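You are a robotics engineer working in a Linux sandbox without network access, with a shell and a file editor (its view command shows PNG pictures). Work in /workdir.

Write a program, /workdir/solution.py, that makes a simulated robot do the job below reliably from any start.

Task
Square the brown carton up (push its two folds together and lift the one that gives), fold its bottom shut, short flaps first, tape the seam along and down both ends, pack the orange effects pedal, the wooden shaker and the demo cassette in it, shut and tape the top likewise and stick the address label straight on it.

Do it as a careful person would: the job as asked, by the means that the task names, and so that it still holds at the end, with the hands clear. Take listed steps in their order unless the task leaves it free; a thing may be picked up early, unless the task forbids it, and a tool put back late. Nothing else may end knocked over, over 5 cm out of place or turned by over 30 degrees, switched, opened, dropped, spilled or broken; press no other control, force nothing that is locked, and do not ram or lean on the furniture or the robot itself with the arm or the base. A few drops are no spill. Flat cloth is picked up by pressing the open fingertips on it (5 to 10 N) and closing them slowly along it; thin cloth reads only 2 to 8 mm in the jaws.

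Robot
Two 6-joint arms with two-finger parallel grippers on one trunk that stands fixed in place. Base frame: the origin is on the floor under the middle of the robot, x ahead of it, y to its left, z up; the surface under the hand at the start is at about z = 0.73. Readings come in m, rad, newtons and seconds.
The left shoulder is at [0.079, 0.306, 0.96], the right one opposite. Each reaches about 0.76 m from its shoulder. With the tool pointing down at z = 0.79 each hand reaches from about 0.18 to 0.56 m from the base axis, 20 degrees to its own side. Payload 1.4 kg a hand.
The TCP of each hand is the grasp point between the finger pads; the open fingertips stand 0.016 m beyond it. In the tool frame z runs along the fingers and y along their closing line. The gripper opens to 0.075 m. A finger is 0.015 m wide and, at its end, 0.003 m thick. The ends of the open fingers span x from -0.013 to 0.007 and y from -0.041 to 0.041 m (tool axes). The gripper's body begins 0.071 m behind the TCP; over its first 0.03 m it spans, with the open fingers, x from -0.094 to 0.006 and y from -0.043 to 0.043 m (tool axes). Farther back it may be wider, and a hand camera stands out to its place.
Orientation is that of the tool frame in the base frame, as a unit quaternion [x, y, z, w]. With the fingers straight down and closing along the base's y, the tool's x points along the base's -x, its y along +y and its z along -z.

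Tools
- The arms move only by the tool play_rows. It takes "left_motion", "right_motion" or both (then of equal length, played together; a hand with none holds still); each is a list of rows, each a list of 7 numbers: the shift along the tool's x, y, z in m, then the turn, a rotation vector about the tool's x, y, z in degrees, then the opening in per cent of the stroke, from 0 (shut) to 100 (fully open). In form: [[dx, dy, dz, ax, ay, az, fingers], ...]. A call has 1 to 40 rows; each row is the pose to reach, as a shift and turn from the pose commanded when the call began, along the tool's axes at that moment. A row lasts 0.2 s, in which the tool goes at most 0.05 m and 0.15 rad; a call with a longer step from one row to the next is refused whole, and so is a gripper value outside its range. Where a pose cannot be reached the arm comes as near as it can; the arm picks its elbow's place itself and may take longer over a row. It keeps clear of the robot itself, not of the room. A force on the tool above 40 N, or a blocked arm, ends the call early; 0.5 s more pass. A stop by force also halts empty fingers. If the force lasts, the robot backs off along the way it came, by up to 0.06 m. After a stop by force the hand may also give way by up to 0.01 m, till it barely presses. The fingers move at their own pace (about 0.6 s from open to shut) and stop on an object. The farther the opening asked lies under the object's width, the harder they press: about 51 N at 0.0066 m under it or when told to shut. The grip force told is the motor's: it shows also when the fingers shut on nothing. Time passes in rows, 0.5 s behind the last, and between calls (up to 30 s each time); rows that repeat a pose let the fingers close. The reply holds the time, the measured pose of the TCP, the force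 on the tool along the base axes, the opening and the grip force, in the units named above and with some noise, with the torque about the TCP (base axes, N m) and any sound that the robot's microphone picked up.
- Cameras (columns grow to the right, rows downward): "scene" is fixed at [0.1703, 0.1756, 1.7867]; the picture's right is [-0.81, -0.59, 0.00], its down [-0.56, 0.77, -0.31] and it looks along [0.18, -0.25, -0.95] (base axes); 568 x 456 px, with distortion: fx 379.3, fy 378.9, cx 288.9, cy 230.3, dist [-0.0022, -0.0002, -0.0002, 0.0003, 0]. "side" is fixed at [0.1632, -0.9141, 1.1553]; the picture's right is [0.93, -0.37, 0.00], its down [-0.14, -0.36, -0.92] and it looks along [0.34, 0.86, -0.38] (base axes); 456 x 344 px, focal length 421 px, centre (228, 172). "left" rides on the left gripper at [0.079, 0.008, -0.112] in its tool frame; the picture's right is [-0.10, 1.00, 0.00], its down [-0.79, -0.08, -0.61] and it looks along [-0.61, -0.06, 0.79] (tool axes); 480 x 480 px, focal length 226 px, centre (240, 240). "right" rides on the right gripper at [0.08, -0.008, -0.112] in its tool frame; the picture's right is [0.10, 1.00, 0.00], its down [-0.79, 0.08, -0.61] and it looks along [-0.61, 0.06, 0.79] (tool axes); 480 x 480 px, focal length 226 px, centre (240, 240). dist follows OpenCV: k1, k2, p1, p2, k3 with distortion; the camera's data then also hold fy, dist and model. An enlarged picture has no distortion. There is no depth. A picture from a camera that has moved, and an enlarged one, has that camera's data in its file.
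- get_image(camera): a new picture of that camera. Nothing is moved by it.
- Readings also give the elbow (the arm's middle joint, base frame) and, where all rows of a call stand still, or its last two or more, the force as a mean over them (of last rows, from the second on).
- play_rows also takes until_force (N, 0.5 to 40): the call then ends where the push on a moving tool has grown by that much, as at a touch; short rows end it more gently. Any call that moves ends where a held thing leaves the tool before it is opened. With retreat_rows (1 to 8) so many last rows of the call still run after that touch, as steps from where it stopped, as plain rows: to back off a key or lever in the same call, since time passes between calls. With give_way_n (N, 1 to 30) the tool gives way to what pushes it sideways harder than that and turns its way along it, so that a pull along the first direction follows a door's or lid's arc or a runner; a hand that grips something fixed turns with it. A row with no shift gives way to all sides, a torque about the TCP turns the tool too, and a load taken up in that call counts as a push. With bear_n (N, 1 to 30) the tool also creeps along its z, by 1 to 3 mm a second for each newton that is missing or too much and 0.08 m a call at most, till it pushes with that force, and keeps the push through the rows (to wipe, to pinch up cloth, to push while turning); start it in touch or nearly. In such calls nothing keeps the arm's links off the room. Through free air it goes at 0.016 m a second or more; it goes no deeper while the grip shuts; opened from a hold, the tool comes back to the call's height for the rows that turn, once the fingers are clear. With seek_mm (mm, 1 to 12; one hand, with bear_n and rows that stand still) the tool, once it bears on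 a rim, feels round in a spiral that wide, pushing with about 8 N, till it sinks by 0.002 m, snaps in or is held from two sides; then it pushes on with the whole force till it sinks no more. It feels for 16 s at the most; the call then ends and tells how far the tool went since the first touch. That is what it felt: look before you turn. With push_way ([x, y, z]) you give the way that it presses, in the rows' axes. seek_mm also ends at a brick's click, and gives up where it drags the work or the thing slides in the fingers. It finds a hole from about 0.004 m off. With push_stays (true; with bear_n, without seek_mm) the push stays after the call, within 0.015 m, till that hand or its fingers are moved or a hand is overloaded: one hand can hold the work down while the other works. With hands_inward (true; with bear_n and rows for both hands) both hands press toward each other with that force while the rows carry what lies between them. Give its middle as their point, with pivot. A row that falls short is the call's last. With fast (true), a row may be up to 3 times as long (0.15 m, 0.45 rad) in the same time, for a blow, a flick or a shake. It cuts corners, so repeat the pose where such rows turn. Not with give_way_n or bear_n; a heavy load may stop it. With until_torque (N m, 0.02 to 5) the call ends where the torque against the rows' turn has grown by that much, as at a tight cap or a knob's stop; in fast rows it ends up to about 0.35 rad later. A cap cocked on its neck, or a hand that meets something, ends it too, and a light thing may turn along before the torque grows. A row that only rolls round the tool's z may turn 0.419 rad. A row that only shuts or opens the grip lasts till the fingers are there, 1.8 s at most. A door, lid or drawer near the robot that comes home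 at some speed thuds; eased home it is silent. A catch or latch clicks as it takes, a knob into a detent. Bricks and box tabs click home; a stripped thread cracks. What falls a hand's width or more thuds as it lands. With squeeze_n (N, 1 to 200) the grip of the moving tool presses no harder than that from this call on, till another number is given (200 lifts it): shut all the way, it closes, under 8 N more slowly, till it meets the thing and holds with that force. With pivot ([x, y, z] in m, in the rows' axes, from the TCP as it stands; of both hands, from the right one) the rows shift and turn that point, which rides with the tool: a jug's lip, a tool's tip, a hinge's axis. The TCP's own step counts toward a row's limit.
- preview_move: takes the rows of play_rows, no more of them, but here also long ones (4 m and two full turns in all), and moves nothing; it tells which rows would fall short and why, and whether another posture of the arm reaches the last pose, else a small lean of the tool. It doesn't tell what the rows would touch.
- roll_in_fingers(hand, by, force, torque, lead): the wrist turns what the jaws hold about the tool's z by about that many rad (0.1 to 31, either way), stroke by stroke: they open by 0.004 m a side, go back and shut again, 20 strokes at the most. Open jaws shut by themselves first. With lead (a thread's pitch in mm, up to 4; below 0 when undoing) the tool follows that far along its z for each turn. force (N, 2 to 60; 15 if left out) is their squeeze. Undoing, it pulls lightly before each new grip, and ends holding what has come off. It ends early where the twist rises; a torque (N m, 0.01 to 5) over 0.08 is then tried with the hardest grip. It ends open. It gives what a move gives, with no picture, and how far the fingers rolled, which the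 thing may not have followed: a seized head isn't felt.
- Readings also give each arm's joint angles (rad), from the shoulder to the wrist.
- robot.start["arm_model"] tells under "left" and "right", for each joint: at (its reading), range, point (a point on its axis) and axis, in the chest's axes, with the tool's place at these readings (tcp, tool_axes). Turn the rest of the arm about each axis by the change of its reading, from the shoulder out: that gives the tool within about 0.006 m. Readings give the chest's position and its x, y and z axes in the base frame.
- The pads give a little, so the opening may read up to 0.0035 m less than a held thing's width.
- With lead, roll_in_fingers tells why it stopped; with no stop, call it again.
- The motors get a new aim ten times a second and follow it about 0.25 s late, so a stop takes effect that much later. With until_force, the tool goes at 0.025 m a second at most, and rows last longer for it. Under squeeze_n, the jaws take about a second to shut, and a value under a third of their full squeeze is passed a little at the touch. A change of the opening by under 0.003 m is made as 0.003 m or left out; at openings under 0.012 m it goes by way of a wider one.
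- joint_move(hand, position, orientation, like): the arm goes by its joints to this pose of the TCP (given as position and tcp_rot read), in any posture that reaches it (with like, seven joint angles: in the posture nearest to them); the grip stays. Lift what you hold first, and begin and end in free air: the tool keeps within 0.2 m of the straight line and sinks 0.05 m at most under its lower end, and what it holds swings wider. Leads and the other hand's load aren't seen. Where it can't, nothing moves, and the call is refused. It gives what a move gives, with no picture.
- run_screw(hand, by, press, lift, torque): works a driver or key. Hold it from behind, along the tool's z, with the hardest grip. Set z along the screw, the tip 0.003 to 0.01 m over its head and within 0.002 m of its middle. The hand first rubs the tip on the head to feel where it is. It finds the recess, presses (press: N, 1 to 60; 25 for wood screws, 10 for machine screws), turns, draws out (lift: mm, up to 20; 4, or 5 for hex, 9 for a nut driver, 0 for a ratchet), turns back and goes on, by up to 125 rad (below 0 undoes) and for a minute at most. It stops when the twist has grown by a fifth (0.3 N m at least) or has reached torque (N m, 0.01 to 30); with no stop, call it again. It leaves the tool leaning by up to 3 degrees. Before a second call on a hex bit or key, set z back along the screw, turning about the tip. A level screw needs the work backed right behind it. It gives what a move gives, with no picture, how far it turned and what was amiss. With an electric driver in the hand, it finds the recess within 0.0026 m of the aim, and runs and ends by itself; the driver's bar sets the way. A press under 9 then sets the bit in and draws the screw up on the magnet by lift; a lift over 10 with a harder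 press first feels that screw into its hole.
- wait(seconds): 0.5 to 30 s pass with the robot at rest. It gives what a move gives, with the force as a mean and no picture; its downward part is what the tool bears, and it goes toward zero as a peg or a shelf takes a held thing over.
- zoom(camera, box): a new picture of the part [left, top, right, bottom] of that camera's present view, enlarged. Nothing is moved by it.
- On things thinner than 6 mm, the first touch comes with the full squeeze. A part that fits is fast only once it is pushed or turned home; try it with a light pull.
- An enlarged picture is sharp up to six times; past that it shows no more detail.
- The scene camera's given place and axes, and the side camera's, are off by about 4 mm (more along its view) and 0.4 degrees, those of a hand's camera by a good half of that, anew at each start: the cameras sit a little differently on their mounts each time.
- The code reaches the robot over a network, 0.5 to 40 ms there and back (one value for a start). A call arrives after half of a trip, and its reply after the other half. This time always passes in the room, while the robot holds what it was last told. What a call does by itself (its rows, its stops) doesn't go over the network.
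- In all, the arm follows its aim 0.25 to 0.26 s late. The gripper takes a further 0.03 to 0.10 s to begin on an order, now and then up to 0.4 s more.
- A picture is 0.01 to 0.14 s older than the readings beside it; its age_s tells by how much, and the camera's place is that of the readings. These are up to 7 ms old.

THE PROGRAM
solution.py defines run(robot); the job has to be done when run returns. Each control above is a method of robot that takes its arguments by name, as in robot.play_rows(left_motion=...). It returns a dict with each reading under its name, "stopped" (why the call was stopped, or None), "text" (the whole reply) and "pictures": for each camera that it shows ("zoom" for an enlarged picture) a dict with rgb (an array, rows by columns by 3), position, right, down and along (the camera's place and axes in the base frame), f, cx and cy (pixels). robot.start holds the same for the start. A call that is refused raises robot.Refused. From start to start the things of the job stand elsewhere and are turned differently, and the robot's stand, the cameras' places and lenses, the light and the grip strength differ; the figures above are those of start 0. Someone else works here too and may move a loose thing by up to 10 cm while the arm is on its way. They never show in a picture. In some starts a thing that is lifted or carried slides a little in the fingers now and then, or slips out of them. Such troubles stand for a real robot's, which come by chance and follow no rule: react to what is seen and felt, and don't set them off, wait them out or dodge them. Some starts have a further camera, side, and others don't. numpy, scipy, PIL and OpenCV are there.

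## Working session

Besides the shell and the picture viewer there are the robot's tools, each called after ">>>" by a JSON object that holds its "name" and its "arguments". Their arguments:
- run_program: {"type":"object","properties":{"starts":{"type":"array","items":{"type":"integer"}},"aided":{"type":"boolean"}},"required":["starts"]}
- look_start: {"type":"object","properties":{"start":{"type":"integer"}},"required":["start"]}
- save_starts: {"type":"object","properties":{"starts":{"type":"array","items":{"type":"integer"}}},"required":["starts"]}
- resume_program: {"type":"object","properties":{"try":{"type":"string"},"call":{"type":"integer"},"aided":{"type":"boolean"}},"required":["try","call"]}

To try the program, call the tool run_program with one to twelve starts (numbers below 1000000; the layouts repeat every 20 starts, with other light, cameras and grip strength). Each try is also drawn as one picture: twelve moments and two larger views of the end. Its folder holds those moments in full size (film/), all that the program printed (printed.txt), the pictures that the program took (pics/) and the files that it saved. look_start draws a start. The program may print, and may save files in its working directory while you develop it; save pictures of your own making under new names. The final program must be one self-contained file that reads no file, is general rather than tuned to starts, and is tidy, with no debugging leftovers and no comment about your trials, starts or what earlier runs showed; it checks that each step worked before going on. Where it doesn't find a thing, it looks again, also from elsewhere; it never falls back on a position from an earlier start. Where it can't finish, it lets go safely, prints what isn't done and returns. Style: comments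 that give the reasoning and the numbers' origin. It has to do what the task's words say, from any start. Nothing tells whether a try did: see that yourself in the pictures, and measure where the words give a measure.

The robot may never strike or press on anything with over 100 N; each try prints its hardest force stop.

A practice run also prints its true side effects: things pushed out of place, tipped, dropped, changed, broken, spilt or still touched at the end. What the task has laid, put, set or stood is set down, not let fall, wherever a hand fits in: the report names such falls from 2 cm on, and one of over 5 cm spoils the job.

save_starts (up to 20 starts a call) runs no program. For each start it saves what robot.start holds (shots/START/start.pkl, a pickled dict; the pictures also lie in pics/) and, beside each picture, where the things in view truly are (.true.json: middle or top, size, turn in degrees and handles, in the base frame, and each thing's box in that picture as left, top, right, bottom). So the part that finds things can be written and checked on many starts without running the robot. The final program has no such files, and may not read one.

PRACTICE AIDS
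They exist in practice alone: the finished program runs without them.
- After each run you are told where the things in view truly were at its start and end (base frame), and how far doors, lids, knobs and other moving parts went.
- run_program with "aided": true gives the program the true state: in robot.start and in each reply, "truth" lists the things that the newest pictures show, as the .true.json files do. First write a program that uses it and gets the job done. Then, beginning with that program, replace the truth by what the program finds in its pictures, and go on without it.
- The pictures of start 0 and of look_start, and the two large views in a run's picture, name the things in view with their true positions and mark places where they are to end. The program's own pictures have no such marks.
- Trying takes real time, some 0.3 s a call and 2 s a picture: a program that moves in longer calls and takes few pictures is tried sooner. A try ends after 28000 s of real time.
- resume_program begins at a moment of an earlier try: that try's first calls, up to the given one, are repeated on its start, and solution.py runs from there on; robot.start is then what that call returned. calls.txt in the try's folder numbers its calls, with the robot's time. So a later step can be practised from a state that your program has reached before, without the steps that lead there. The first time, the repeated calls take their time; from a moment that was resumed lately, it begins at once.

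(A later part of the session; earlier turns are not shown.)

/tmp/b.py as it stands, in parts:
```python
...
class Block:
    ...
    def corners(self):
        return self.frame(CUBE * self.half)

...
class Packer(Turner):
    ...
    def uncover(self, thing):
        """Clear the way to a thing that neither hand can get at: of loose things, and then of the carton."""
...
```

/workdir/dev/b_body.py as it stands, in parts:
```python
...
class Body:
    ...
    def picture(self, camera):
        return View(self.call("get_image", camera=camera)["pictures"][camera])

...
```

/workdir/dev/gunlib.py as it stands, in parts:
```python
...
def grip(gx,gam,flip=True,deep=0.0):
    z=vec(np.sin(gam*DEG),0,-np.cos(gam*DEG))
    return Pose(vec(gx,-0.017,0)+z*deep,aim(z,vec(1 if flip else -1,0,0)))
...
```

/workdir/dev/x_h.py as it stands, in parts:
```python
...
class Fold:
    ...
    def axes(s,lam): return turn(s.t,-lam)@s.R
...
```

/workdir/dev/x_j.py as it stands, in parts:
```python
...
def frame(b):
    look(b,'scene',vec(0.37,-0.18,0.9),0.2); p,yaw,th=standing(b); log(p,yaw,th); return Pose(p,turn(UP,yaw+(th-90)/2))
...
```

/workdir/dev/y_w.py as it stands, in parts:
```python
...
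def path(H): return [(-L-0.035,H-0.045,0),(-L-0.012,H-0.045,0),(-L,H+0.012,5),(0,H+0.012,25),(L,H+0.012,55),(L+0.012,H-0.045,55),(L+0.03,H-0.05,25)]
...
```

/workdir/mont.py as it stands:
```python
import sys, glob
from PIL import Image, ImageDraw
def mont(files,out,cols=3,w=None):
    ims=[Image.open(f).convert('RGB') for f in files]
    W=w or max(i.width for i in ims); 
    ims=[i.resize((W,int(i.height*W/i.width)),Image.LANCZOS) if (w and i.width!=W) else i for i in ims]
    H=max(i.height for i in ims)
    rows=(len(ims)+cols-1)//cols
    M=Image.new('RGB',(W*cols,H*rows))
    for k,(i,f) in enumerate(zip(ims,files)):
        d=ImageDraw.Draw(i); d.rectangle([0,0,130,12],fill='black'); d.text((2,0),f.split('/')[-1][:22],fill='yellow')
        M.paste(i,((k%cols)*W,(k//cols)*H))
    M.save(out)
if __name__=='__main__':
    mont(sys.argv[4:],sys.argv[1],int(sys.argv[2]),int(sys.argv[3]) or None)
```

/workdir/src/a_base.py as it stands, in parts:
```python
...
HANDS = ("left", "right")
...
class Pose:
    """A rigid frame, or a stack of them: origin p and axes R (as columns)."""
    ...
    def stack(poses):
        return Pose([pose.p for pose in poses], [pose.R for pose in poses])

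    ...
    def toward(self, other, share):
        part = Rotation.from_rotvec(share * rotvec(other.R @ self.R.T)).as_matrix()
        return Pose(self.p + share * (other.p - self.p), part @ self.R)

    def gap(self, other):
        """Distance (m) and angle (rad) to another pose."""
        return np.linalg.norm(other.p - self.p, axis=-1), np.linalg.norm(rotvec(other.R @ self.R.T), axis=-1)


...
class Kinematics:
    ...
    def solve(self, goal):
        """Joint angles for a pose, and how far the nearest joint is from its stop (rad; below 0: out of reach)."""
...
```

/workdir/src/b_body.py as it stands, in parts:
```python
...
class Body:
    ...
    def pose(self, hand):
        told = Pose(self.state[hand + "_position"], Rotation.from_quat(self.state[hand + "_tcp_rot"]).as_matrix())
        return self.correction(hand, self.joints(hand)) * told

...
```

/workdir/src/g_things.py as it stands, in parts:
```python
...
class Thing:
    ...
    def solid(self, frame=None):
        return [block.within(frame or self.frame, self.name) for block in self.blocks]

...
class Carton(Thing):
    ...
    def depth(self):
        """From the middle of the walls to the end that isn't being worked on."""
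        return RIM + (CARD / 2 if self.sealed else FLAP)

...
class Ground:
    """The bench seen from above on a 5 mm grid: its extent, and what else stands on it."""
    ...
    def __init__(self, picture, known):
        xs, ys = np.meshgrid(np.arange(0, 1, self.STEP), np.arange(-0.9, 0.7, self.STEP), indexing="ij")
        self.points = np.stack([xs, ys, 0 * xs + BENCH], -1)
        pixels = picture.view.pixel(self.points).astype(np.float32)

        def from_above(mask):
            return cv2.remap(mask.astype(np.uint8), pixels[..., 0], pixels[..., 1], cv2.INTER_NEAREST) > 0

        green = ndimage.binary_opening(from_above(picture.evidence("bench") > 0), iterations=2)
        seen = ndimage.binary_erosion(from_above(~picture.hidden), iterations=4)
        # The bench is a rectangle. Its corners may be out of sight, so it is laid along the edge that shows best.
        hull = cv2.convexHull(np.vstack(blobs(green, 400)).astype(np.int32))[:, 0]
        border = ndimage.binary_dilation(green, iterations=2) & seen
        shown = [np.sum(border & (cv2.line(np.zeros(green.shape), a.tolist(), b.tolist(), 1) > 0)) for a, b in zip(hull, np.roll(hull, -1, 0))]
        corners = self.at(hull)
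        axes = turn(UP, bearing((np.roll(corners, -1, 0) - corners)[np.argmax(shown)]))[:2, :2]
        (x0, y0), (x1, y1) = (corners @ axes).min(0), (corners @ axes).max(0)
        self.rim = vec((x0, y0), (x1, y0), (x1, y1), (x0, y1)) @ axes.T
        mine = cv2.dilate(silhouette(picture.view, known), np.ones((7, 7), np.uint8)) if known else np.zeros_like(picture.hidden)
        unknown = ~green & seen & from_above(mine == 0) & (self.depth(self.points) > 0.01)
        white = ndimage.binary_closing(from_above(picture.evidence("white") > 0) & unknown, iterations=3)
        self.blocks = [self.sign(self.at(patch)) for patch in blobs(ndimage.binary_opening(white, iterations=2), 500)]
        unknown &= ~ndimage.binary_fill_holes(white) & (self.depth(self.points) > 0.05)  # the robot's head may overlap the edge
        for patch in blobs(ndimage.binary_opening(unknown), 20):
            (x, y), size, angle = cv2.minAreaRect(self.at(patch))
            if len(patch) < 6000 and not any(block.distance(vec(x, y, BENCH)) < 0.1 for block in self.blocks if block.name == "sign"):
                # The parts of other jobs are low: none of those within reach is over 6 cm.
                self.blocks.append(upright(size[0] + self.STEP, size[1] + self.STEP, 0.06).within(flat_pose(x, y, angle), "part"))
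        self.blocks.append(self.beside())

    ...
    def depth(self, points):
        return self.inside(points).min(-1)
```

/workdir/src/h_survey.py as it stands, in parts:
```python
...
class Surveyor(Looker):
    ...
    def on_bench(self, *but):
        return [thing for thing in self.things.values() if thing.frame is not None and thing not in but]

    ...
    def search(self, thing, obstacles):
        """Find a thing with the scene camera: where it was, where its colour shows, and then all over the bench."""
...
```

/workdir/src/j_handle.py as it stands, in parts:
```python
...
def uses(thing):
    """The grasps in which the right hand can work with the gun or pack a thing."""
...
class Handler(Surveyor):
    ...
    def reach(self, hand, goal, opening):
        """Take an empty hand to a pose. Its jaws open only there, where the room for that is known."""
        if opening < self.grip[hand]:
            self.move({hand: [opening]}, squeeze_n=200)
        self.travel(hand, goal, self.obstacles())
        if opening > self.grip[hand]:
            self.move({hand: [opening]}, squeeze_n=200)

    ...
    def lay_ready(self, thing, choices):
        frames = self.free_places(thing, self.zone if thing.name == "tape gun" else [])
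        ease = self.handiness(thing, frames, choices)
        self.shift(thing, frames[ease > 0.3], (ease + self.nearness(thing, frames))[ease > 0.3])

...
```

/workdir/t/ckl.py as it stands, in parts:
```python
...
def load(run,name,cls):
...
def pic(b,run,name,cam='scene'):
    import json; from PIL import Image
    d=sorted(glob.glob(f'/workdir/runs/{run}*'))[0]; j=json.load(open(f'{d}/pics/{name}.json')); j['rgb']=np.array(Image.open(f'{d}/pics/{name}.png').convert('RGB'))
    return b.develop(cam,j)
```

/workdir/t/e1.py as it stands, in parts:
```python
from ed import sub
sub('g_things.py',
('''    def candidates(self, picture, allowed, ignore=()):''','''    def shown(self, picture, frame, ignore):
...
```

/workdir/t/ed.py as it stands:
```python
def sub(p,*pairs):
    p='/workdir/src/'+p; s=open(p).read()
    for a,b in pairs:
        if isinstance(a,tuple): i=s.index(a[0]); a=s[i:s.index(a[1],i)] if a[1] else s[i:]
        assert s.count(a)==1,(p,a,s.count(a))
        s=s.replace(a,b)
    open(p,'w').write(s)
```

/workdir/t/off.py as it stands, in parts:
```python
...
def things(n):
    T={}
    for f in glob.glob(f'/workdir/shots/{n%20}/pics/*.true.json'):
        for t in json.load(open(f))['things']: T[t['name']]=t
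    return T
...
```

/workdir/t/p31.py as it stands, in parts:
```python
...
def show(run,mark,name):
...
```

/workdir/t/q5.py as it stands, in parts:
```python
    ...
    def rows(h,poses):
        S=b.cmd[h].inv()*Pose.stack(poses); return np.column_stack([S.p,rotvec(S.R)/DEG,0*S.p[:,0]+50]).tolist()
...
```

```bash
cd /workdir; for s in 56 40; do echo == $s; head -1 runs/113_start$s/log.txt; awk '/MARK pedal/{f=1} f' runs/113_start$s/log.txt | grep -v "roll \|^  File\|^    " | cut -c1-190 | head -36; done
```

```text
== 56
errors eff [-2. -2.] -0.1 sha [-6. -1.] 0.3 cas [-2. -1.] 1.3 lab [-2. -1.] 0.2 tap [2. 1.] -0.9
MARK pedal call 501 t=950 real 32 MB 280
TROUBLE Traceback (most recent call last):
a_base.Failed: the shaker is out of both hands' reach

[516 t=980] track 0.95 [  0.391  -0.259 -60.812] 89 [0. 0. 0. 0.] | true th=-819  [0.46, -0.222, 0.782] -62 90 err [-1. -1.  1.] 1.2
TROUBLE Traceback (most recent call last):
a_base.Failed: the shaker is out of both hands' reach

[531 t=1007] track 0.95 [  0.391  -0.26  -60.781] 89 [0. 0. 0. 0.] | true th=-819  [0.46, -0.222, 0.782] -62 90 err [-1. -1.  1.] 1.2
TROUBLE Traceback (most recent call last):
a_base.Failed: the shaker is out of both hands' reach

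[546 t=1034] track 0.95 [  0.391  -0.259 -60.788] 89 [0. 0. 0. 0.] | true th=-819  [0.46, -0.222, 0.782] -62 90 err [-1. -1.  1.] 1.2
TROUBLE Traceback (most recent call last):
a_base.Failed: the shaker is out of both hands' reach

aise bad
a_base.Failed: the shaker is out of both hands' reach

[558 t=1061] peek failed th=89 lbf=92 [0.46, -0.222, 0.782] -62 90
== 40
errors eff [ 2. -1.] 0.7 sha [ 3. -1.] -0.4 cas [-1. -3.] 0.3 lab [ 1. -3.] 0.0 tap [-1.  0.] -1.4
MARK pedal call 439 t=811 real 27 MB 248
confirm shaker 0.96 [6.8 5.3 1.1]
[446 t=822] taken shaker right 0.0353 [ 0.22  0.   -0.98]
stow shaker -5 0.224 0.98 [0.34 0.43 0.51 0.58 0.67 0.79]
confirm carton 0.88 [ 6.8 -2.7 -1. ]
release [-28. -37.  52.] [-1.1  0.3  3.3] 0.0353
MARK shaker call 458 t=842 real 23 MB 248
confirm cassette 0.61 [ 3.9 -4.7  1.1]
[467 t=855] taken cassette right 0.0163 [ 0.09 -0.5  -0.86]
stow cassette -5 0.243 0.74 [0.26 0.36 0.46 0.55 0.65 0.78]
confirm carton 0.81 [ 6.1 -2.9 -1.1]
[474 t=867]   !! stopped in row 5 (right hand): the force on the tool passed its limit at 41 N (the readings are from after the
TROUBLE                                             ~~~~~~~~~^^^^^^^^^^^^^^^^^^^
a_base.Failed: a move was stopped: stopped in row 5 (right hand): the force on the tool passed its limit at 41 N (the readings are from after the stop); the commanded pose is now the measure

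TROUBLE ~^^
a_base.Failed: the right arm does not reach its goal

TROUBLE ~^^
a_base.Failed: the right arm does not reach its goal

TROUBLE ~^^
a_base.Failed: the right arm does not reach its goal

inside  pedal [ 106. -154.   27.] -69 0 shaker [ 51. -68.  26.] -46 1 ssette [ 75. -70. 154.] 68 84
~~~~^^^^^^^^^^^^^^^^^^^^^^
a_base.Failed: the right arm does not reach its goal

[485 t=890] peek failed th=87 bbf=90 fbf=90 rbf=90 rtf=2 [0.406, -0.364, 0.783] -115 90
```

```bash
cd /workdir; sed -n 459,486p runs/113_start40/calls.txt | tr '\n' ';'; grep -A12 "474 t=867" runs/113_start40/log.txt | cut -c1-150 | head -14; d=runs/113_start40; ls $d/pics | grep png | tail -8 | tr '\n' ' '; ls $d/film; python3 mont.py v/a.png 3 520 $(ls $d/pics/*.png | tail -5) $(ls $d/film/*.png | tail -1)
```

```text
459 846.7 s play_rows;460 847.7 s play_rows;461 848.6 s play_rows;462 849.6 s play_rows;463 850.5 s play_rows;464 850.5 s get_image;465 852.1 s play_rows;466 854.1 s play_rows;467 855.4 s play_rows;468 860.2 s play_rows;469 860.3 s get_image;470 861.7 s play_rows;471 863.0 s play_rows;472 864.4 s play_rows;473 865.7 s play_rows;474 867.3 s play_rows;475 869.7 s play_rows;476 871.4 s play_rows;477 873.8 s play_rows;478 876.0 s play_rows;479 878.4 s play_rows;480 882.4 s play_rows;481 885.1 s play_rows;482 889.1 s play_rows;483 890.1 s wait;484 890.1 s get_image;485 890.3 s zoom;[474 t=867]   !! stopped in row 5 (right hand): the force on the tool passed its limit at 41 N (the readings are from after the
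TROUBLE                                             ~~~~~~~~~^^^^^^^^^^^^^^^^^^^
  File "/workdir/src/o_pack.py", line 17, in pack
    return self.stow(thing)
           ~~~~~~~~~^^^^^^^
  File "/workdir/src/o_pack.py", line 76, in stow
    self.glide({"right": pose.moved(error)}, speed=0.07, hold=1)
    ~~~~~~~~~~^^^^^^^^^^^^^^^^^^^^^^^^^^^^^^^^^^^^^^^^^^^^^^^^^^
  File "/workdir/src/b_body.py", line 122, in glide
    raise (Slipped if "held thing" in stopped else Failed)(f"a move was stopped: {stopped}")
a_base.Failed: a move was stopped: stopped in row 5 (right hand): the force on the tool passed its limit at 41 N (the readings are from after the stop

TROUBLE ~^^
474_right.png 479_right.png 493_right.png 499_right.png 515_right.png 520_right.png 536_right.png 537_zoom.png 00_0s.png
01_24s.png
02_75s.png
03_84s.png
04_123s.png
05_201s.png
06_279s.png
07_442s.png
08_526s.png
09_626s.png
10_780s.png
11_890s.png
```

View /workdir/v/a.png

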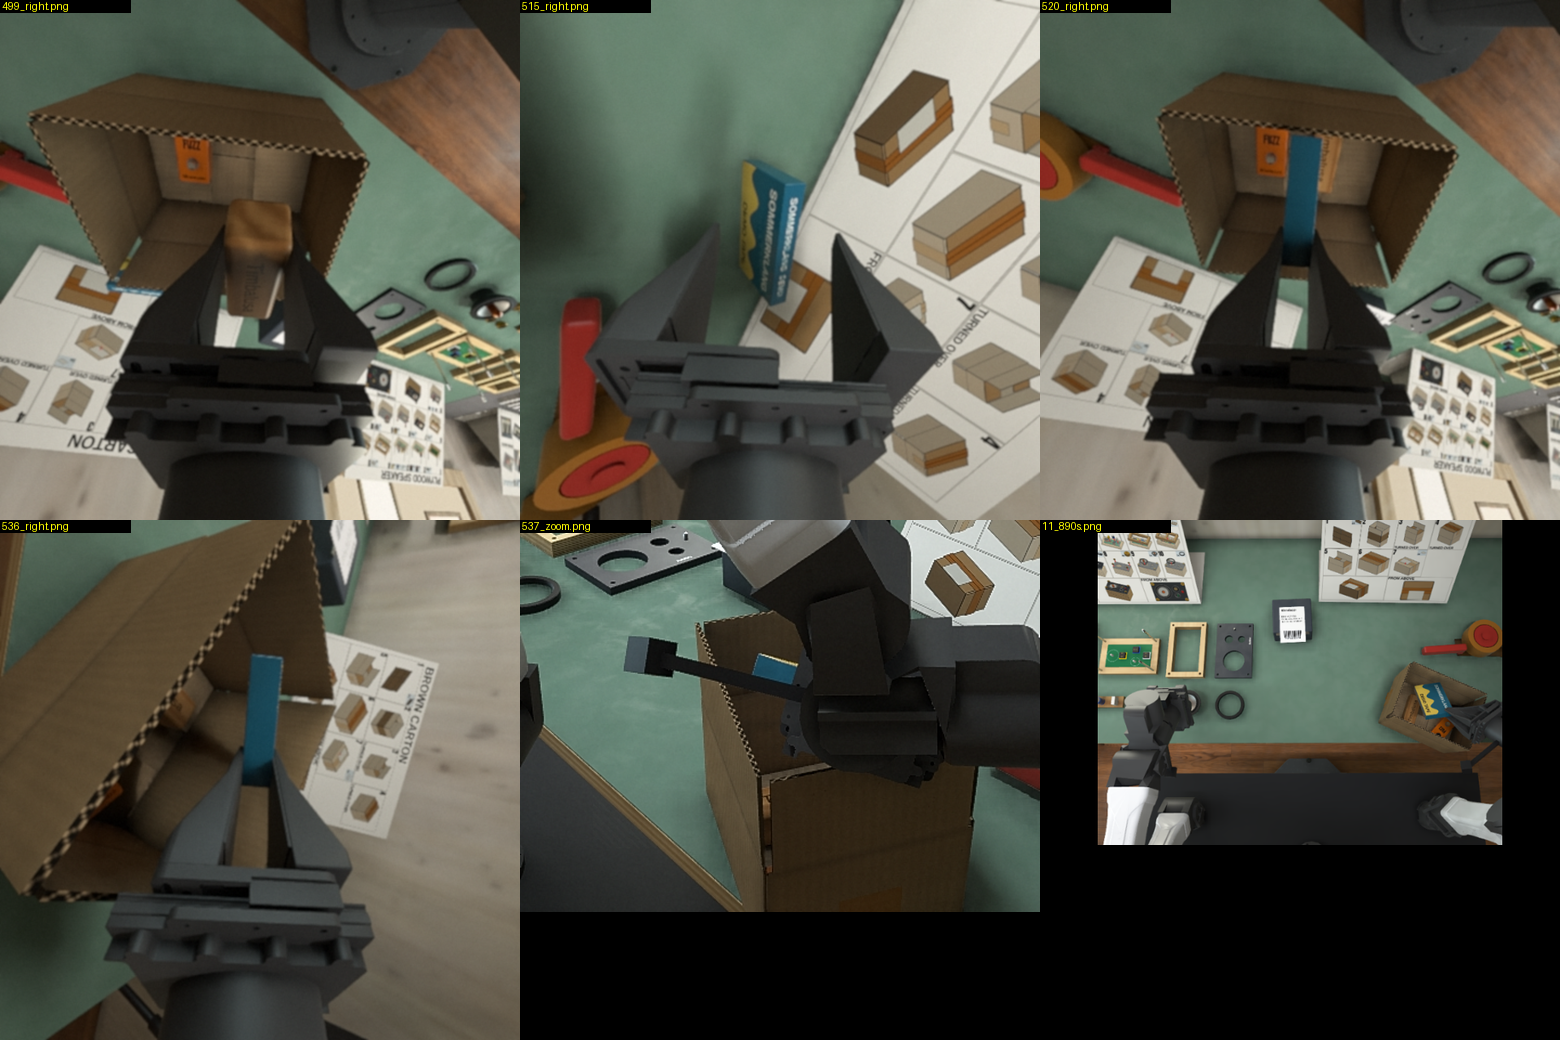

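```bash
cd /workdir; cat src/b_body.py
```

```text
from a_base import *

# Each hand's camera in its tool frame, from the robot's description.
CAMERA = {hand: Pose((0.0795, 0.008 * side, -0.112), aim(vec(-0.61, -0.06 * side, 0.79), vec(-0.1 * side, 1, 0)))
          for hand, side in zip(HANDS, (1, -1))}


class View:
    """A picture with its camera: maps between pixels and the base frame."""

    def __init__(self, data, correction=Pose()):
        self.rgb = np.ascontiguousarray(data["rgb"])
        self.size = vec(*self.rgb.shape[1::-1])
        self.given = Pose(data["position"], aim(data["along"], np.array(data["right"], float)))
        self.pose = correction * self.given
        self.f = vec(data["f"], data.get("fy", data["f"]))
        self.c = vec(data["cx"], data["cy"])
        self.dist = np.array(data.get("dist", np.zeros(5)), float)

    def pixel(self, points):
        d = (points - self.pose.p) @ self.pose.R
        xy = d[..., :2] / np.maximum(d[..., 2:], 1e-3)
        if self.dist.any():
            k1, k2, p1, p2, k3 = self.dist
            x, y = xy[..., 0], xy[..., 1]
            r2 = np.minimum(x * x + y * y, 1.5)
            radial = 1 + r2 * (k1 + r2 * (k2 + r2 * k3))
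            xy = np.stack([x * radial + 2 * p1 * x * y + p2 * (r2 + 2 * x * x),
                           y * radial + p1 * (r2 + 2 * y * y) + 2 * p2 * x * y], -1)
        return xy * self.f + self.c - 0.5

    def ray(self, pixels):
        xy = (np.asarray(pixels, float) + 0.5 - self.c) / self.f
        if self.dist.any():
            xy = cv2.undistortPoints(xy.reshape(-1, 1, 2), np.eye(3), self.dist).reshape(xy.shape)
        return np.concatenate([xy, np.ones_like(xy[..., :1])], -1) @ self.pose.R.T

    def hit(self, pixels, z):
        """Where the pixels' rays meet the level z."""
        d = self.ray(pixels)
        return self.pose.p + d * ((z - self.pose.p[2]) / d[..., 2:])


class Body:
    """The robot's controls in absolute, corrected poses. Keeps track of the commanded pose of each hand.

    `read` is each arm as its motors tell it, `arm` as it truly is; they are alike until the calibration.
    """

    def __init__(self, robot):
        self.robot = robot
        self.state = dict(robot.start)
        chest = Pose(self.state["chest position"], np.array(self.state["chest axes"]).T)
        self.read = {h: Kinematics(robot.start["arm_model"][h], chest) for h in HANDS}
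        self.arm = dict(self.read)
        self.mounts = {camera: Pose() for camera in HANDS + ("scene",)}  # how each camera is off
        self.cmd = {h: self.pose(h) for h in HANDS}
        self.grip = {h: 0.075 for h in HANDS}

    def call(self, name, **arguments):
        reply = getattr(self.robot, name)(**arguments)
        self.state.update(reply)
        return reply

    def joints(self, hand):
        return np.array(self.state[hand + "_joint angles"])[Kinematics.REAL]

    def correction(self, hand, q, mount=Pose()):
        """The motion from where the tool (or what is mounted on it) is read at these angles to where it is."""
        return self.arm[hand].chain(q)[0] * mount * self.read[hand].chain(q)[0].inv()

    def pose(self, hand):
        told = Pose(self.state[hand + "_position"], Rotation.from_quat(self.state[hand + "_tcp_rot"]).as_matrix())
        return self.correction(hand, self.joints(hand)) * told

    def force(self, hand):
        return np.array(self.state[hand + "_force"])

    def width(self, hand):
        return self.state[hand + "_grip_width"]

    def view(self, camera, data):
        mount = self.mounts[camera]
        return View(data, self.correction(camera, self.joints(camera), mount) if camera in HANDS else mount)

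    def wait(self, seconds=0.5):
        self.call("wait", seconds=seconds)

    def move(self, paths, speed=0.15, spin=35.0, hold=0, **options):
        """Lead the hands through their lists of poses (m/s, degrees/s); both keep in step.

        A number in a list is a new opening in m. Returns why the move was stopped, or None.
        """
        paths = {h: list(p) if isinstance(p, (list, tuple)) else [p] for h, p in paths.items()}
        now = {h: (self.cmd[h], self.grip[h]) for h in paths}
        rows = []
        for k in range(max(len(p) for p in paths.values())):
            goal, count = dict(now), 1
            for h, path in paths.items():
                if k < len(path) and isinstance(path[k], Pose):
                    goal[h] = (path[k], now[h][1])
                    far, angle = now[h][0].gap(path[k])
                    # A row lasts 0.2 s and may go 0.05 m and 0.15 rad, of which the correction may take a little.
                    count = max(count, int(np.ceil(max(far / min(0.2 * speed, 0.045),
                                                       angle / min(0.2 * spin * DEG, 0.135)) - 1e-6)))
                elif k < len(path):
                    goal[h] = (now[h][0], float(np.clip(path[k], 0, 0.075)))
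            rows += [{h: (now[h][0].toward(goal[h][0], i / count), goal[h][1]) for h in paths}
                     for i in range(1, count + 1)]
            now = goal
        rows += [now] * hold
        for first in range(0, len(rows), 40):
            stopped = self.play(rows[first:first + 40], options)
            if stopped:
                return stopped
        return None

    def glide(self, paths, **options):
        """A move that nothing should stop."""
        stopped = self.move(paths, **options)
        if stopped:
            raise (Slipped if "held thing" in stopped else Failed)(f"a move was stopped: {stopped}")

    def motions(self, rows):
        """Rows of {hand: (pose, opening)} as the robot takes them."""
        motions = {}
        for h in rows[0]:
            poses = Pose.stack([self.cmd[h]] + [row[h][0] for row in rows])
            told = self.correction(h, self.arm[h].solve(poses)[0]).inv() * poses
            steps = told[0].inv() * told[1:]
            openings = [row[h][1] / 0.00075 for row in rows]
            motions[h + "_motion"] = np.column_stack([steps.p, rotvec(steps.R) / DEG, np.clip(openings, 0, 100)]).tolist()
        return motions

    def allowed(self, paths):
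        """Whether the robot would let the hands go through these equally long lists of poses."""
        rows = [{h: (pose, self.grip[h]) for h, pose in zip(paths, poses)} for poses in zip(*paths.values())]
        return "fall short" not in self.robot.preview_move(**self.motions(rows))["text"]

    def play(self, rows, options):
        """Play up to 40 rows, and work out where the robot's commands have been left."""
        before = {h: self.pose(h) for h in HANDS}
        reply = self.call("play_rows", **self.motions(rows), **options)
        stopped = reply["stopped"]
        found = re.search(r"row (\d+)", stopped or "")
        last = min(int(found.group(1)), len(rows)) if found else len(rows)
        if stopped and "now the measured one" in reply["text"]:
            self.cmd = {h: self.pose(h) if h in rows[0] else before[h] for h in HANDS}
            self.grip.update({h: opening for h, (_, opening) in rows[last - 1].items()})
            return stopped
        for h in rows[0]:
            way, self.grip[h] = [self.cmd[h]] + [row[h][0] for row in rows], rows[last - 1][h][1]
            short = re.search(h + r" hand out of reach[^:]*: row ([\d, ]+) \(row \d+: the arm would meet[^;]*; short by ([\d.]+)", reply["text"])
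            missed = [int(row) for row in short.group(1).split(",")] if short else []
            if stopped:
                # The command is left on the stopped row's line, as far along as the tool got.
                k, line = last, way[last].p - way[last - 1].p
                share = np.clip((self.pose(h).p - way[k - 1].p) @ line / max(line @ line, 1e-8), -3, 1)
            elif last in missed:
                # Keeping clear of the robot itself, it stays behind on the first row that it couldn't finish.
                k = min(row for row in missed if set(range(row, last)) <= set(missed))
                share = max(1 - float(short.group(2)) / max(way[k - 1].gap(way[k])[0], 1e-4), 0) * (k == missed[0])
            else:
                k, share = last, 1.0
            self.cmd[h] = way[k] if share == 1 else way[k - 1].toward(way[k], float(share))
        return stopped
```

```bash
cd /workdir; awk '/MARK pedal/{f=1} f' runs/113_start72/log.txt | grep -v "roll \|^  File\|^    " | cut -c1-190 | head -24; cd t; python3 -c "
from p31 import *
show('113_start56','pedal','shaker'); show('113_start72','shaker','cassette')"; cd ..; grep -h "^release" runs/11[23]*/log.txt | awk '{gsub(/[][]/,""); printf "%s,%s,%s ",$2,$3,$4}'
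```

```text
MARK pedal call 423 t=738 real 22 MB 234
shift shaker left 3.82 [ 0.5602  0.2473 62.4713] [ 0.42  0.1  30.  ]
confirm shaker 0.97 [ 1.9  6.  -0. ]
[431 t=750] taken shaker left 0.0354 [ 0.26  0.   -0.97]
confirm shaker 0.94 [ 3.6 -0.5 -1.7]
[448 t=775] taken shaker right 0.0354 [ 0.22  0.   -0.98]
stow shaker -10 0.218 0.85 [0.3  0.32 0.35 0.36 0.4  0.5 ]
confirm carton 0.82 [ 3.5 -3.5  0.1]
release [-29. -37.  50.] [ 0.8  0.5 -0.3] 0.0354
MARK shaker call 460 t=797 real 41 MB 234
shift cassette right 2.61 [ 0.6631 -0.1822 44.6832] [  0.38   0.06 -30.  ]
confirm cassette 0.62 [ 3.2  0.7 -0.9]
[469 t=811] taken cassette right 0.0164 [ 0.71 -0.   -0.71]
[470 t=816]   !! ['right hand out of reach, approached as far as the arm can: row 19 (row 19: the arm is stretched; short by 0.018 m and 0.035 rad)']
[471 t=816]   !! ['right hand out of reach, approached as far as the arm can: row 2 (row 2: the arm is stretched; short by 0.011 m and 0.035 rad)']
[472 t=817]   !! ['right hand out of reach, approached as far as the arm can: row 2 (row 2: the arm is stretched; short by 0.013 m and 0.0 rad)']
[475 t=821]   !! ['right hand out of reach, approached as far as the arm can: row 3 (row 3: the arm is stretched; short by 0.003 m and 0.0 rad)']
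resync right 0.602 1.26
TROUBLE  self.fetch(thing, uses(thing))
a_base.Failed: the cassette is not to be seen

[563 t=966] track 0.98 [  0.413  -0.139 -57.949] 89 [0. 0. 0. 0.] | true th=90  [0.478, -0.094, 0.782] -58 90 err [ 1. -6.  1.] 0.1
confirm cassette 0.0 [-243.6  240.   -10. ]
shift cassette right 2.23 [ 0.6912 -0.09   54.0239] [  0.38   0.06 -30.  ]
== 113_start56 shaker (194,24,90) home (194,24,90) carton (391,-259,-61) {'cart': '(391,-259,-61)', 'cass': '(278,117,150)', 'tape': '(300,-617,30)', 'labe': '(466,-38,-7)', 'shak': '(194,24,90)'}
[('part', [437, 187, 760], [95, 60, 30]), ('part', [224, -53, 760], [74, 23, 30]), ('part', [270, 300, 760], [27, 42, 30])]
right use -1.45 0 [('core', -1.45), ('plate.16:', -0.98)] [('core', -1.02), ('plate.16:', -0.23)]
right gr -0.24 0 [('core', -0.24), ('part.6:', -0.23)] [('joint5', 0.16), ('core', 0.37)]
left gr -0.24 0 [('core', -0.24), ('part.6:', -0.23)] [('core', 0.37), ('plate.16:', 0.59)]
== 113_start72 cassette (663,-182,45) home (531,-230,66) carton (415,-143,-58) {'cart': '(415,-143,-58)', 'cass': '(663,-182,45)', 'tape': '(355,-420,-75)', 'labe': '(645,123,-61)'}
[('sign', [692, -371, 805], [75, 219, 180])]
right use -1.71 0 [('joint5', -1.68), ('carton.3:', -0.52)] [('joint5', -1.71), ('carton.3:', -0.73)]
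right gr 0.5 4 [('sign.0:', 0.5), ('joint2', 1.0)] [('carton.3:', 0.5), ('sign.0:', 1.15)]
left gr -1.31 0 [('joint5', -1.3), ('carton.3:', -0.94)] [('carton.3:', -1.31), ('joint5', 0.27)]
44.,-40.,49. -30.,-39.,49. 11.,-38.,51. 45.,-39.,49. -28.,-38.,49. 11.,-38.,48. 45.,-40.,49. 44.,-38.,48. -29.,-38.,49. 10.,-38.,53. 45.,-38.,51. -29.,-38.,50. 10.,-39.,50. 47.,-37.,52. -29.,-39.,50. 11.,-39.,50. 45.,-41.,48. -29.,-40.,49. 10.,-39.,49. 45.,-40.,48. -29.,-41.,50. 10.,-40.,49. 46.,-38.,50. 46.,-40.,50. -28.,-39.,57. 10.,-39.,49. 46.,-40.,51. -28.,-37.,52. 45.,-39.,50. -28.,-39.,49. 10.,-39.,49. 45.,-40.,48. 46.,-40.,49. -29.,-40.,49. 12.,-38.,49. 46.,-39.,50. -28.,-38.,49. 12.,-37.,51. 46.,-37.,50. -28.,-36.,50. 12.,-36.,52. 46.,-39.,51. -27.,-40.,49. 11.,-39.,52. 46.,-36.,49. -29.,-39.,49. 11.,-36.,50. 45.,-39.,49. -28.,-39.,50. 12.,-40.,50. 46.,-37.,50. -29.,-37.,50. 45.,-40.,49. -29.,-40.,51. 12.,-40.,49. 45.,-40.,49. -28.,-38.,50. 10.,-39.,50. 
```

```bash
cd /workdir; sed -n 143,221p src/a_base.py; cd t; cat > p35.py <<'EOF'
import os; os.environ['V']='2'
from dry import *
b=load('113_start72','shaker',Dry); t=b.things['cassette']
pl=b.play
def play(rows,o):
    for h in rows[0]:
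        P=Pose.stack([b.cmd[h]]+[r[h][0] for r in rows]); q,m=b.arm[h].solve(P)
        print(h,len(rows),np.round(P.p[-1],3),'min margin',round(m.min(),2)); 
        if len(rows)>12: print(np.round(np.c_[P.p,q,m],2))
    return pl(rows,o)
b.play=play
b.uncover(t); b.lay_ready(t,uses(t))
EOF
python3 p35.py 2>&1 | cut -c1-150 | head -90
```

```text
class Kinematics:
    """One arm's geometry, read from robot.start["arm_model"], for its six real joints.

    The arm is a yaw joint, three pitch joints in one plane, a wrist yaw and a roll,
    so a pose can be solved in closed form. All methods take stacks too.
    """

    REAL = [0, 1, 3, 4, 5, 6]
    STIFFNESS = vec(80, 80, 80, 10, 10, 10)  # N m/rad: reported joint torque over joint lag

    def __init__(self, model, chest):
        self.zero = np.array(model["at"])[self.REAL]
        self.low, self.high = np.array(model["range"])[self.REAL].T
        self.points = chest(np.array(model["point"])[self.REAL])
        self.axes = unit(np.array(model["axis"])[self.REAL] @ chest.R.T)
        self.tool = chest * Pose(model["tcp"], Rotation.from_matrix(np.array(model["tool_axes"]).T).as_matrix())
        base, shoulder, elbow, pitch, yaw, roll = self.points
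        self.base = vec(base[0], base[1], shoulder[2])
        self.mirror = np.sign(self.axes[0, 2])
        self.offset = np.linalg.norm(shoulder - self.base)
        self.upper, self.fore = np.linalg.norm(elbow - shoulder), np.linalg.norm(pitch - elbow)
        outward = np.cross(self.axes[1], UP)
        self.crank = np.arctan2((pitch - elbow) @ outward, (pitch - elbow)[2]) - self.zero[1] - self.zero[2]
        wrist = roll + self.axes[5] * ((yaw - roll) @ self.axes[5])
        self.link = np.linalg.norm(wrist - pitch)
        self.wrist = self.tool.inv()(wrist)
        self.offsets, self.mount = np.zeros(6), Pose()

    def corrected(self, error):
        """This arm with its joints' zeros off by error[:6] and its base moved by error[6:]."""
        arm = copy.copy(self)
        arm.offsets, arm.mount = error[:6], slight(error[6:], self.base)
        return arm

    def chain(self, q):
        """The tool's pose, and a point on and the direction of each joint's axis."""
        angles = (np.asarray(q) + self.offsets - self.zero) / DEG
        none = 0 * angles[..., :1]
        frame = Pose(self.mount.p + none, self.mount.R + none[..., None])
        points, axes = [], []
        for i, (point, axis) in enumerate(zip(self.points, self.axes)):
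            points.append(frame(point))
            axes.append(frame.R @ axis)
            R = frame.R @ turn(axis, angles[..., i])
            frame = Pose(points[-1] - R @ point, R)
        return frame * self.tool, np.stack(points, -2), np.stack(axes, -2)

    def solve(self, goal):
        """Joint angles for a pose, and how far the nearest joint is from its stop (rad; below 0: out of reach)."""
        goal = self.mount.inv() * goal
        w = goal(self.wrist) - self.base
        radius = np.hypot(w[..., 0], w[..., 1])
        out, side = heading(bearing(w)), heading(bearing(w) + 90)
        x, z = goal.R[..., 0], goal.R[..., 2]
        pitch = np.arctan2(dot(z, out), z[..., 2]) % (2 * np.pi)
        r, h = radius - self.offset - self.link * np.sin(pitch), w[..., 2] - self.link * np.cos(pitch)
        reach = np.hypot(r, h)
        cosine = (reach ** 2 - self.upper ** 2 - self.fore ** 2) / (2 * self.upper * self.fore)
        bend = np.arccos(np.clip(cosine, -1, 1))
        shoulder = np.arctan2(r, h) - np.arctan2(self.fore * np.sin(bend), self.upper + self.fore * np.cos(bend))
        elbow = bend - self.crank
        normal = out * np.cos(pitch)[..., None] - UP * np.sin(pitch)[..., None]
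        q = np.stack([self.mirror * bearing(w) * DEG, shoulder, elbow, pitch - shoulder - elbow,
                      np.arccos(np.clip(self.mirror * dot(z, side), -1, 1)),
                      self.mirror * np.arctan2(dot(np.cross(normal, x), z), dot(normal, x))], -1) - self.offsets
        # A stretched elbow counts as a stop too: 0.3 rad of bend is 6 mm short of full reach.
        stretch = np.where(cosine < 1, bend - 0.3, -0.3 - 5 * (reach - self.upper - self.fore))
        return q, np.minimum(np.minimum(q - self.low, self.high - q).min(-1), stretch)

    def pushing(self, pose, *loads):
        """The command that leaves the soft joints at `pose` while they exert each (force, point) of `loads`."""
        q = self.solve(pose)[0]
        reached, points, axes = self.chain(q)
        torque = sum(dot(np.cross(axes, at[..., None, :] - points), force[..., None, :]) for force, at in loads)
        return self.chain(q + torque / self.STIFFNESS)[0] * reached.inv() * pose

    def strength(self, pose):
        """How hard the fingers can press down at a pose."""
        return 10 * LAG / np.linalg.norm(self.pushing(pose, (-10 * UP, pose.p)).p - pose.p, axis=-1)
     shift cassette right 2.61 [ 0.6631 -0.1822 44.6832] [  0.38   0.06 -30.  ]
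right 22 [ 0.625 -0.22   0.829] min margin 0.26
[[ 0.37 -0.14  0.96  0.47  0.37  1.44  1.24  1.55 -0.    0.3 ]
 [ 0.41 -0.14  0.97  0.4   0.41  1.36  1.16  1.52 -0.02  0.38]
 [ 0.43 -0.15  0.97  0.37  0.43  1.33  1.12  1.51 -0.03  0.42]
 [ 0.46 -0.15  0.98  0.34  0.45  1.29  1.08  1.49 -0.04  0.46]
 [ 0.48 -0.16  0.98  0.3   0.47  1.25  1.04  1.48 -0.05  0.5 ]
 [ 0.5  -0.16  0.99  0.27  0.49  1.21  1.    1.46 -0.06  0.54]
 [ 0.52 -0.17  1.    0.23  0.51  1.18  0.96  1.45 -0.07  0.57]
 [ 0.54 -0.18  1.    0.2   0.53  1.14  0.92  1.43 -0.08  0.59]
 [ 0.57 -0.21  1.02  0.14  0.57  1.07  0.85  1.4  -0.09  0.53]
 [ 0.6  -0.23  1.03  0.08  0.6   1.01  0.78  1.38 -0.11  0.46]
 [ 0.63 -0.26  1.05  0.03  0.64  0.94  0.71  1.35 -0.13  0.39]
 [ 0.66 -0.29  1.07 -0.03  0.67  0.88  0.64  1.32 -0.14  0.33]
 [ 0.67 -0.32  1.09 -0.09  0.71  0.81  0.57  1.29 -0.16  0.26]
 [ 0.68 -0.31  1.05 -0.08  0.75  0.86  0.55  1.26 -0.21  0.31]
 [ 0.68 -0.3   1.01 -0.06  0.78  0.91  0.53  1.23 -0.26  0.36]
 [ 0.67 -0.28  0.97 -0.04  0.82  0.96  0.52  1.2  -0.3   0.41]
 [ 0.67 -0.27  0.95 -0.03  0.83  0.99  0.51  1.18 -0.32  0.44]
 [ 0.66 -0.26  0.93 -0.02  0.85  1.02  0.5   1.16 -0.35  0.47]
 [ 0.66 -0.25  0.91 -0.01  0.87  1.05  0.49  1.15 -0.38  0.5 ]
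 [ 0.65 -0.25  0.89  0.01  0.89  1.07  0.49  1.13 -0.4   0.53]
 [ 0.64 -0.24  0.87  0.02  0.91  1.11  0.48  1.11 -0.43  0.56]
 [ 0.63 -0.23  0.85  0.03  0.93  1.13  0.47  1.09 -0.45  0.59]
 [ 0.62 -0.22  0.83  0.04  0.95  1.16  0.46  1.08 -0.48  0.61]]
right 1 [ 0.625 -0.22   0.829] min margin 0.61
right 2 [ 0.625 -0.22   0.829] min margin 0.61
right 5 [ 0.655 -0.19   0.786] min margin 0.35
right 5 [ 0.655 -0.19   0.786] min margin 0.35
right 4 [ 0.655 -0.19   0.816] min margin 0.31
      taken cassette right 0.022 [ 0.71 -0.   -0.71]
right 40 [0.415 0.124 1.033] min margin -0.26
[[ 0.66 -0.19  0.82  0.09  1.13  0.86  0.56  1.11 -0.43  0.31]
 [ 0.67 -0.19  0.84  0.09  1.11  0.83  0.54  1.12 -0.38  0.28]
 [ 0.68 -0.19  0.86  0.09  1.1   0.8   0.53  1.12 -0.34  0.25]
 [ 0.69 -0.19  0.89  0.09  1.08  0.77  0.52  1.13 -0.3   0.22]
 [ 0.69 -0.19  0.91  0.09  1.07  0.74  0.5   1.13 -0.26  0.2 ]
 [ 0.7  -0.18  0.93  0.09  1.05  0.71  0.49  1.14 -0.22  0.17]
 [ 0.71 -0.18  0.96  0.09  1.03  0.69  0.48  1.15 -0.18  0.14]
 [ 0.71 -0.18  0.98  0.09  1.02  0.66  0.46  1.15 -0.14  0.11]
 [ 0.72 -0.18  1.01  0.09  1.    0.63  0.45  1.16 -0.1   0.08]
 [ 0.72 -0.18  1.03  0.09  0.99  0.6   0.44  1.17 -0.06  0.06]
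 [ 0.72 -0.18  1.06  0.09  0.97  0.57  0.42  1.17 -0.03  0.03]
 [ 0.72 -0.18  1.08  0.09  0.95  0.55  0.41  1.18  0.01 -0.  ]
 [ 0.72 -0.18  1.11  0.09  0.94  0.52  0.4   1.18  0.05 -0.03]
 [ 0.72 -0.18  1.14  0.09  0.92  0.49  0.38  1.19  0.09 -0.06]
 [ 0.72 -0.18  1.16  0.09  0.91  0.46  0.37  1.2   0.13 -0.08]
 [ 0.71 -0.18  1.19  0.08  0.89  0.43  0.36  1.2   0.17 -0.11]
 [ 0.71 -0.18  1.22  0.08  0.88  0.41  0.34  1.21  0.21 -0.14]
 [ 0.7  -0.18  1.24  0.08  0.86  0.38  0.33  1.22  0.25 -0.17]
 [ 0.69 -0.18  1.27  0.08  0.84  0.35  0.32  1.22  0.29 -0.2 ]
 [ 0.68 -0.18  1.29  0.08  0.83  0.32  0.3   1.23  0.33 -0.23]
 [ 0.67 -0.18  1.32  0.08  0.81  0.29  0.29  1.23  0.37 -0.26]
 [ 0.66 -0.16  1.32  0.13  0.79  0.31  0.33  1.28  0.45 -0.23]
 [ 0.66 -0.14  1.3   0.17  0.78  0.34  0.36  1.32  0.5  -0.21]
 [ 0.66 -0.11  1.29  0.21  0.77  0.37  0.39  1.36  0.55 -0.18]
 [ 0.65 -0.09  1.28  0.25  0.76  0.4   0.43  1.4   0.6  -0.15]
 [ 0.64 -0.07  1.26  0.29  0.75  0.43  0.46  1.44  0.65 -0.12]
 [ 0.64 -0.05  1.25  0.33  0.74  0.45  0.5   1.48  0.7  -0.09]
 [ 0.63 -0.03  1.24  0.37  0.73  0.48  0.53  1.52  0.75 -0.06]
 [ 0.62 -0.02  1.22  0.41  0.72  0.51  0.56  1.56  0.8  -0.04]
 [ 0.6   0.01  1.21  0.46  0.71  0.54  0.6   1.61  0.86 -0.  ]
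 [ 0.59  0.03  1.19  0.51  0.7   0.58  0.65  1.65  0.92  0.03]
 [ 0.57  0.04  1.18  0.56  0.69  0.61  0.69  1.7   0.98  0.06]
 [ 0.55  0.06  1.16  0.61  0.68  0.65  0.73  1.75  1.04  0.1 ]
 [ 0.53  0.07  1.15  0.66  0.67  0.68  0.77  1.79  1.1   0.13]
 [ 0.51  0.09  1.13  0.7   0.66  0.71  0.81  1.84  1.16  0.17]
 [ 0.49  0.1   1.12  0.75  0.64  0.75  0.85  1.89  1.22  0.2 ]
 [ 0.47  0.11  1.11  0.8   0.63  0.78  0.89  1.93  1.28  0.23]
 [ 0.45  0.12  1.1   0.85  0.62  0.81  0.93  1.98  1.34  0.27]
 [ 0.42  0.12  1.08  0.91  0.61  0.85  0.98  2.04  1.41  0.31]
 [ 0.42  0.13  1.06  0.92  0.63  0.88  1.    2.07  1.44  0.33]
 [ 0.41  0.12  1.03  0.93  0.66  0.9   1.01  2.1   1.45  0.35]]
   !! out of reach ['right'] -0.26
right 9 [0.37  0.066 0.821] min margin 0.35
right 3 [0.37  0.066 0.798] min margin 0.4
right 3 [0.37  0.066 0.782] min margin 0.43
right 4 [0.37  0.066 0.782] min margin 0.43
right 4 [0.333 0.087 0.829] min margin 0.26
right 28 [ 0.273 -0.3    0.994] min margin 0.12
[[ 0.33  0.09  0.83  1.1   1.    1.    1.28  2.35  1.75  0.26]
 [ 0.35  0.09  0.87  1.08  0.93  0.98  1.27  2.35  1.77  0.27]
 [ 0.37  0.1   0.9   1.05  0.86  0.96  1.26  2.34  1.8   0.26]
 [ 0.38  0.1   0.95  1.02  0.8   0.94  1.25  2.34  1.83  0.23]
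 [ 0.4   0.09  0.99  0.99  0.73  0.92  1.24  2.33  1.85  0.2 ]
 [ 0.41  0.08  1.03  0.97  0.66  0.9   1.23  2.33  1.88  0.18]
 [ 0.41  0.08  1.05  0.95  0.62  0.9   1.23  2.32  1.89  0.17]
 [ 0.42  0.07  1.07  0.94  0.59  0.89  1.23  2.32  1.91  0.15]
 [ 0.42  0.07  1.1   0.93  0.55  0.88  1.22  2.32  1.92  0.14]
 [ 0.42  0.06  1.12  0.91  0.52  0.87  1.22  2.32  1.93  0.12]
```

```bash
cd /workdir; grep -h "out of reach" runs/*/log.txt | sed 's/^\[[^]]*\] *//' | sed -E 's/[0-9]\.[0-9]+/N/g; s/row [0-9]+:/row K:/; s/(left|right)/H/g' | sed -E 's/row [0-9]+ \(/row ONE (/; s/row [0-9, ]+ \(/row MANY (/' | sort | uniq -c | sort -rn | head -12 | cut -c1-230; grep -H "stretched" runs/*/log.txt | cut -c1-210 | tail -12; grep -H resync runs/1[01]*/log.txt | awk '$3>0.04' | tail
```

```text
     82 !! ["H hand out of reach, approached as far as the arm can: row ONE (row K: the arm would meet the robot's body; short by N m and N rad)"]
     46 !! ['H hand out of reach, approached as far as the arm can: row ONE (row K: the arm would meet the other arm; short by N m and N rad)']
     25 !! ['H hand out of reach, approached as far as the arm can: row ONE (row K: joint 4 at its end (1 is at the shoulder); short by N m and N rad)']
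      4 !! ['H hand out of reach, approached as far as the arm can: row ONE (row K: the arm is stretched; short by N m and N rad)']
      2 H hand out of reach, approached as far as the arm can: row ONE (row K: the arm would meet the robot's body; short by N m and N rad)
      2 !! ["H hand out of reach, approached as far as the arm can: row ONE (row K: the arm can't take that pose from this posture; short by N m and N rad)"]
      1 !! ['H hand out of reach, approached as far as the arm can: row ONE (row K: joint 5 at its end (1 is at the shoulder); short by N m and N rad)']
runs/113_start72/log.txt:[470 t=816]   !! ['right hand out of reach, approached as far as the arm can: row 19 (row 19: the arm is stretched; short by 0.018 m and 0.035 rad)']
runs/113_start72/log.txt:[471 t=816]   !! ['right hand out of reach, approached as far as the arm can: row 2 (row 2: the arm is stretched; short by 0.011 m and 0.035 rad)']
runs/113_start72/log.txt:[472 t=817]   !! ['right hand out of reach, approached as far as the arm can: row 2 (row 2: the arm is stretched; short by 0.013 m and 0.0 rad)']
runs/113_start72/log.txt:[475 t=821]   !! ['right hand out of reach, approached as far as the arm can: row 3 (row 3: the arm is stretched; short by 0.003 m and 0.0 rad)']
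runs/107_start27/log.txt:resync right 0.05 0.21
runs/108_start34/log.txt:resync left 0.067 0.23
runs/108_start70/log.txt:resync right 0.098 0.37
runs/112_start56/log.txt:resync right 0.054 0.01
runs/112_start56/log.txt:resync left 0.071 0.24
runs/112_start76/log.txt:resync left 0.069 0.22
runs/113_start68/log.txt:resync right 0.051 0.1
runs/113_start69/log.txt:resync left 0.067 0.23
runs/113_start72/log.txt:resync right 0.602 1.26
runs/113_start72/log.txt:resync right 0.046 0.21
```

```bash
cd /workdir/t; cat > e4.py <<'EOF'
from ed import sub
sub('a_base.py',
('''        wrist = roll + self.axes[5]''','''        self.low[2] = max(self.low[2], 0.3 - self.crank)  # 0.3 rad of bend in the elbow is 6 mm short of full reach
        wrist = roll + self.axes[5]'''),
(('''        # A stretched elbow counts as a stop too''','''    def pushing'''),
'''        return q, np.minimum(q - self.low, self.high - q).min(-1) - 5 * np.maximum(reach - self.upper - self.fore, 0)

'''))
sub('b_body.py',
(('''        stopped = reply["stopped"]
        found''',None),
'''        stopped = reply["stopped"]
        short = re.search(r"(\\w+) hand out of reach[^:]*: row \\d+[^;]*; short by ([\\d.]+)", reply["text"])
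        found = re.search(r"row (\\d+)", stopped or (short.group() if short else ""))  # either one ends the call
        last = min(int(found.group(1)), len(rows)) if found else len(rows)
        self.grip.update({h: opening for h, (_, opening) in rows[last - 1 if stopped else -1].items()})
        if stopped and "now the measured one" in reply["text"]:
            self.cmd = {h: self.pose(h) if h in rows[0] else before[h] for h in HANDS}
            return stopped
        for h in rows[0]:
            start, end = ([self.cmd[h]] + [row[h][0] for row in rows])[last - 1:last + 1]
            line, share = end.p - start.p, 1.0
            if stopped:
                # The command is left on the stopped row's line, as far along as the tool got.
                share = np.clip((self.pose(h).p - start.p) @ line / max(line @ line, 1e-8), -3, 1)
            elif short and short.group(1) == h:
                share = max(1 - float(short.group(2)) / max(np.linalg.norm(line), 1e-4), 0)
            self.cmd[h] = end if share == 1 else start.toward(end, float(share))
        far = max(self.cmd[h].gap(goal)[0] for h, (goal, _) in rows[-1].items())
        return stopped or (short.group() if far > 0.03 else None)
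'''))
sub('g_things.py',
('''        unknown &= ~ndimage.binary_fill_holes(white) & (self.depth(self.points) > 0.05)  # the robot's head may overlap the edge
''','''        # The robot's own grey head may reach into the picture from beyond the edge.
        grey = ndimage.binary_opening(from_above((picture.far["grey"] < 0.17) & ~picture.hidden) & ~green, iterations=3)
        head = ndimage.binary_propagation(grey & (self.depth(self.points) < 0) & (np.abs(ys) < 0.15), mask=grey)
        unknown &= ~ndimage.binary_fill_holes(white) & ~ndimage.binary_dilation(head, iterations=3) & (self.depth(self.points) > 0.05)
'''))
EOF
python3 e4.py; cat > p36.py <<'EOF'
from ckl import *
from q_job import *
for run in sys.argv[1:]:
    b=load(run,'survey',Worker); d=glob.glob(f'/workdir/runs/{run}*')[0]
    n=int(open(d+'/marks.txt').readline().split()[1])
    calls=[l.split() for l in open(d+'/calls.txt')]
    names=sorted(os.path.basename(f)[:-4] for f in glob.glob(d+'/pics/*.png'))[4:]
    k=sum(1 for c in calls if c[0].isdigit() and int(c[0])<=n and c[3] in('zoom','get_image'))
    last=[x for x in names[:k] if 'scene' in x][-1]
    g=Ground(pic(b,run,last),[np.vstack([block.corners() for block in thing.solid()]) for thing in b.on_bench()])
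    f=lambda g:[tuple(np.round(o.frame.p[:2]*1000).astype(int).tolist()) for o in g.blocks if o.name=='part']
    print(run,last,'gone',[x for x in f(b.ground) if x not in f(g)],'new',[x for x in f(g) if x not in f(b.ground)],[x for x in f(g) if x[1]<170])
EOF
python3 p36.py $(ls ../runs | grep '^11[23]') 108_start36 107_start16 108_start28 108_start70; python3 - <<'EOF'
import pickle,sys
sys.path[:0]=['/workdir/t','/workdir/src']
from ckl import *
from q_job import *
b=load('113_start56','survey',Worker); print(b.arm['right'].low, b.arm['right'].crank)
EOF
```

```text
112_start40 077_scene gone [] new [] []
112_start46 076_scene gone [] new [] []
112_start47 076_scene gone [] new [] []
112_start55 075_scene gone [] new [] []
112_start56 081_scene gone [] new [] [(232, -28)]
112_start57 077_scene gone [] new [] []
112_start58 117_scene gone [] new [] []
112_start59 075_scene gone [] new [] []
112_start63 077_scene gone [] new [] []
112_start65 075_scene gone [] new [] []
112_start72 076_scene gone [] new [] []
112_start76 075_scene gone [] new [] []
113_start40 077_scene gone [(378, 373)] new [(376, 374)] []
113_start47 076_scene gone [] new [] []
113_start56 101_scene gone [] new [] [(224, -53)]
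113_start61 076_scene gone [] new [] []
113_start62 078_scene gone [] new [] []
113_start64 076_scene gone [] new [] []
113_start68 075_scene gone [] new [] []
113_start69 077_scene gone [] new [] []
113_start71 080_scene gone [] new [] []
113_start72 076_scene gone [] new [] []
113_start73 075_scene gone [] new [] []
113_start74 076_scene gone [] new [] []
108_start36 078_scene gone [] new [] []
107_start16 084_scene gone [] new [] []
108_start28 077_scene gone [] new [] []
108_start70 076_scene gone [] new [] []
[-2.5831 -1.5359  0.0349 -1.5359  0.0349 -2.0595] -0.23993636551524178
```

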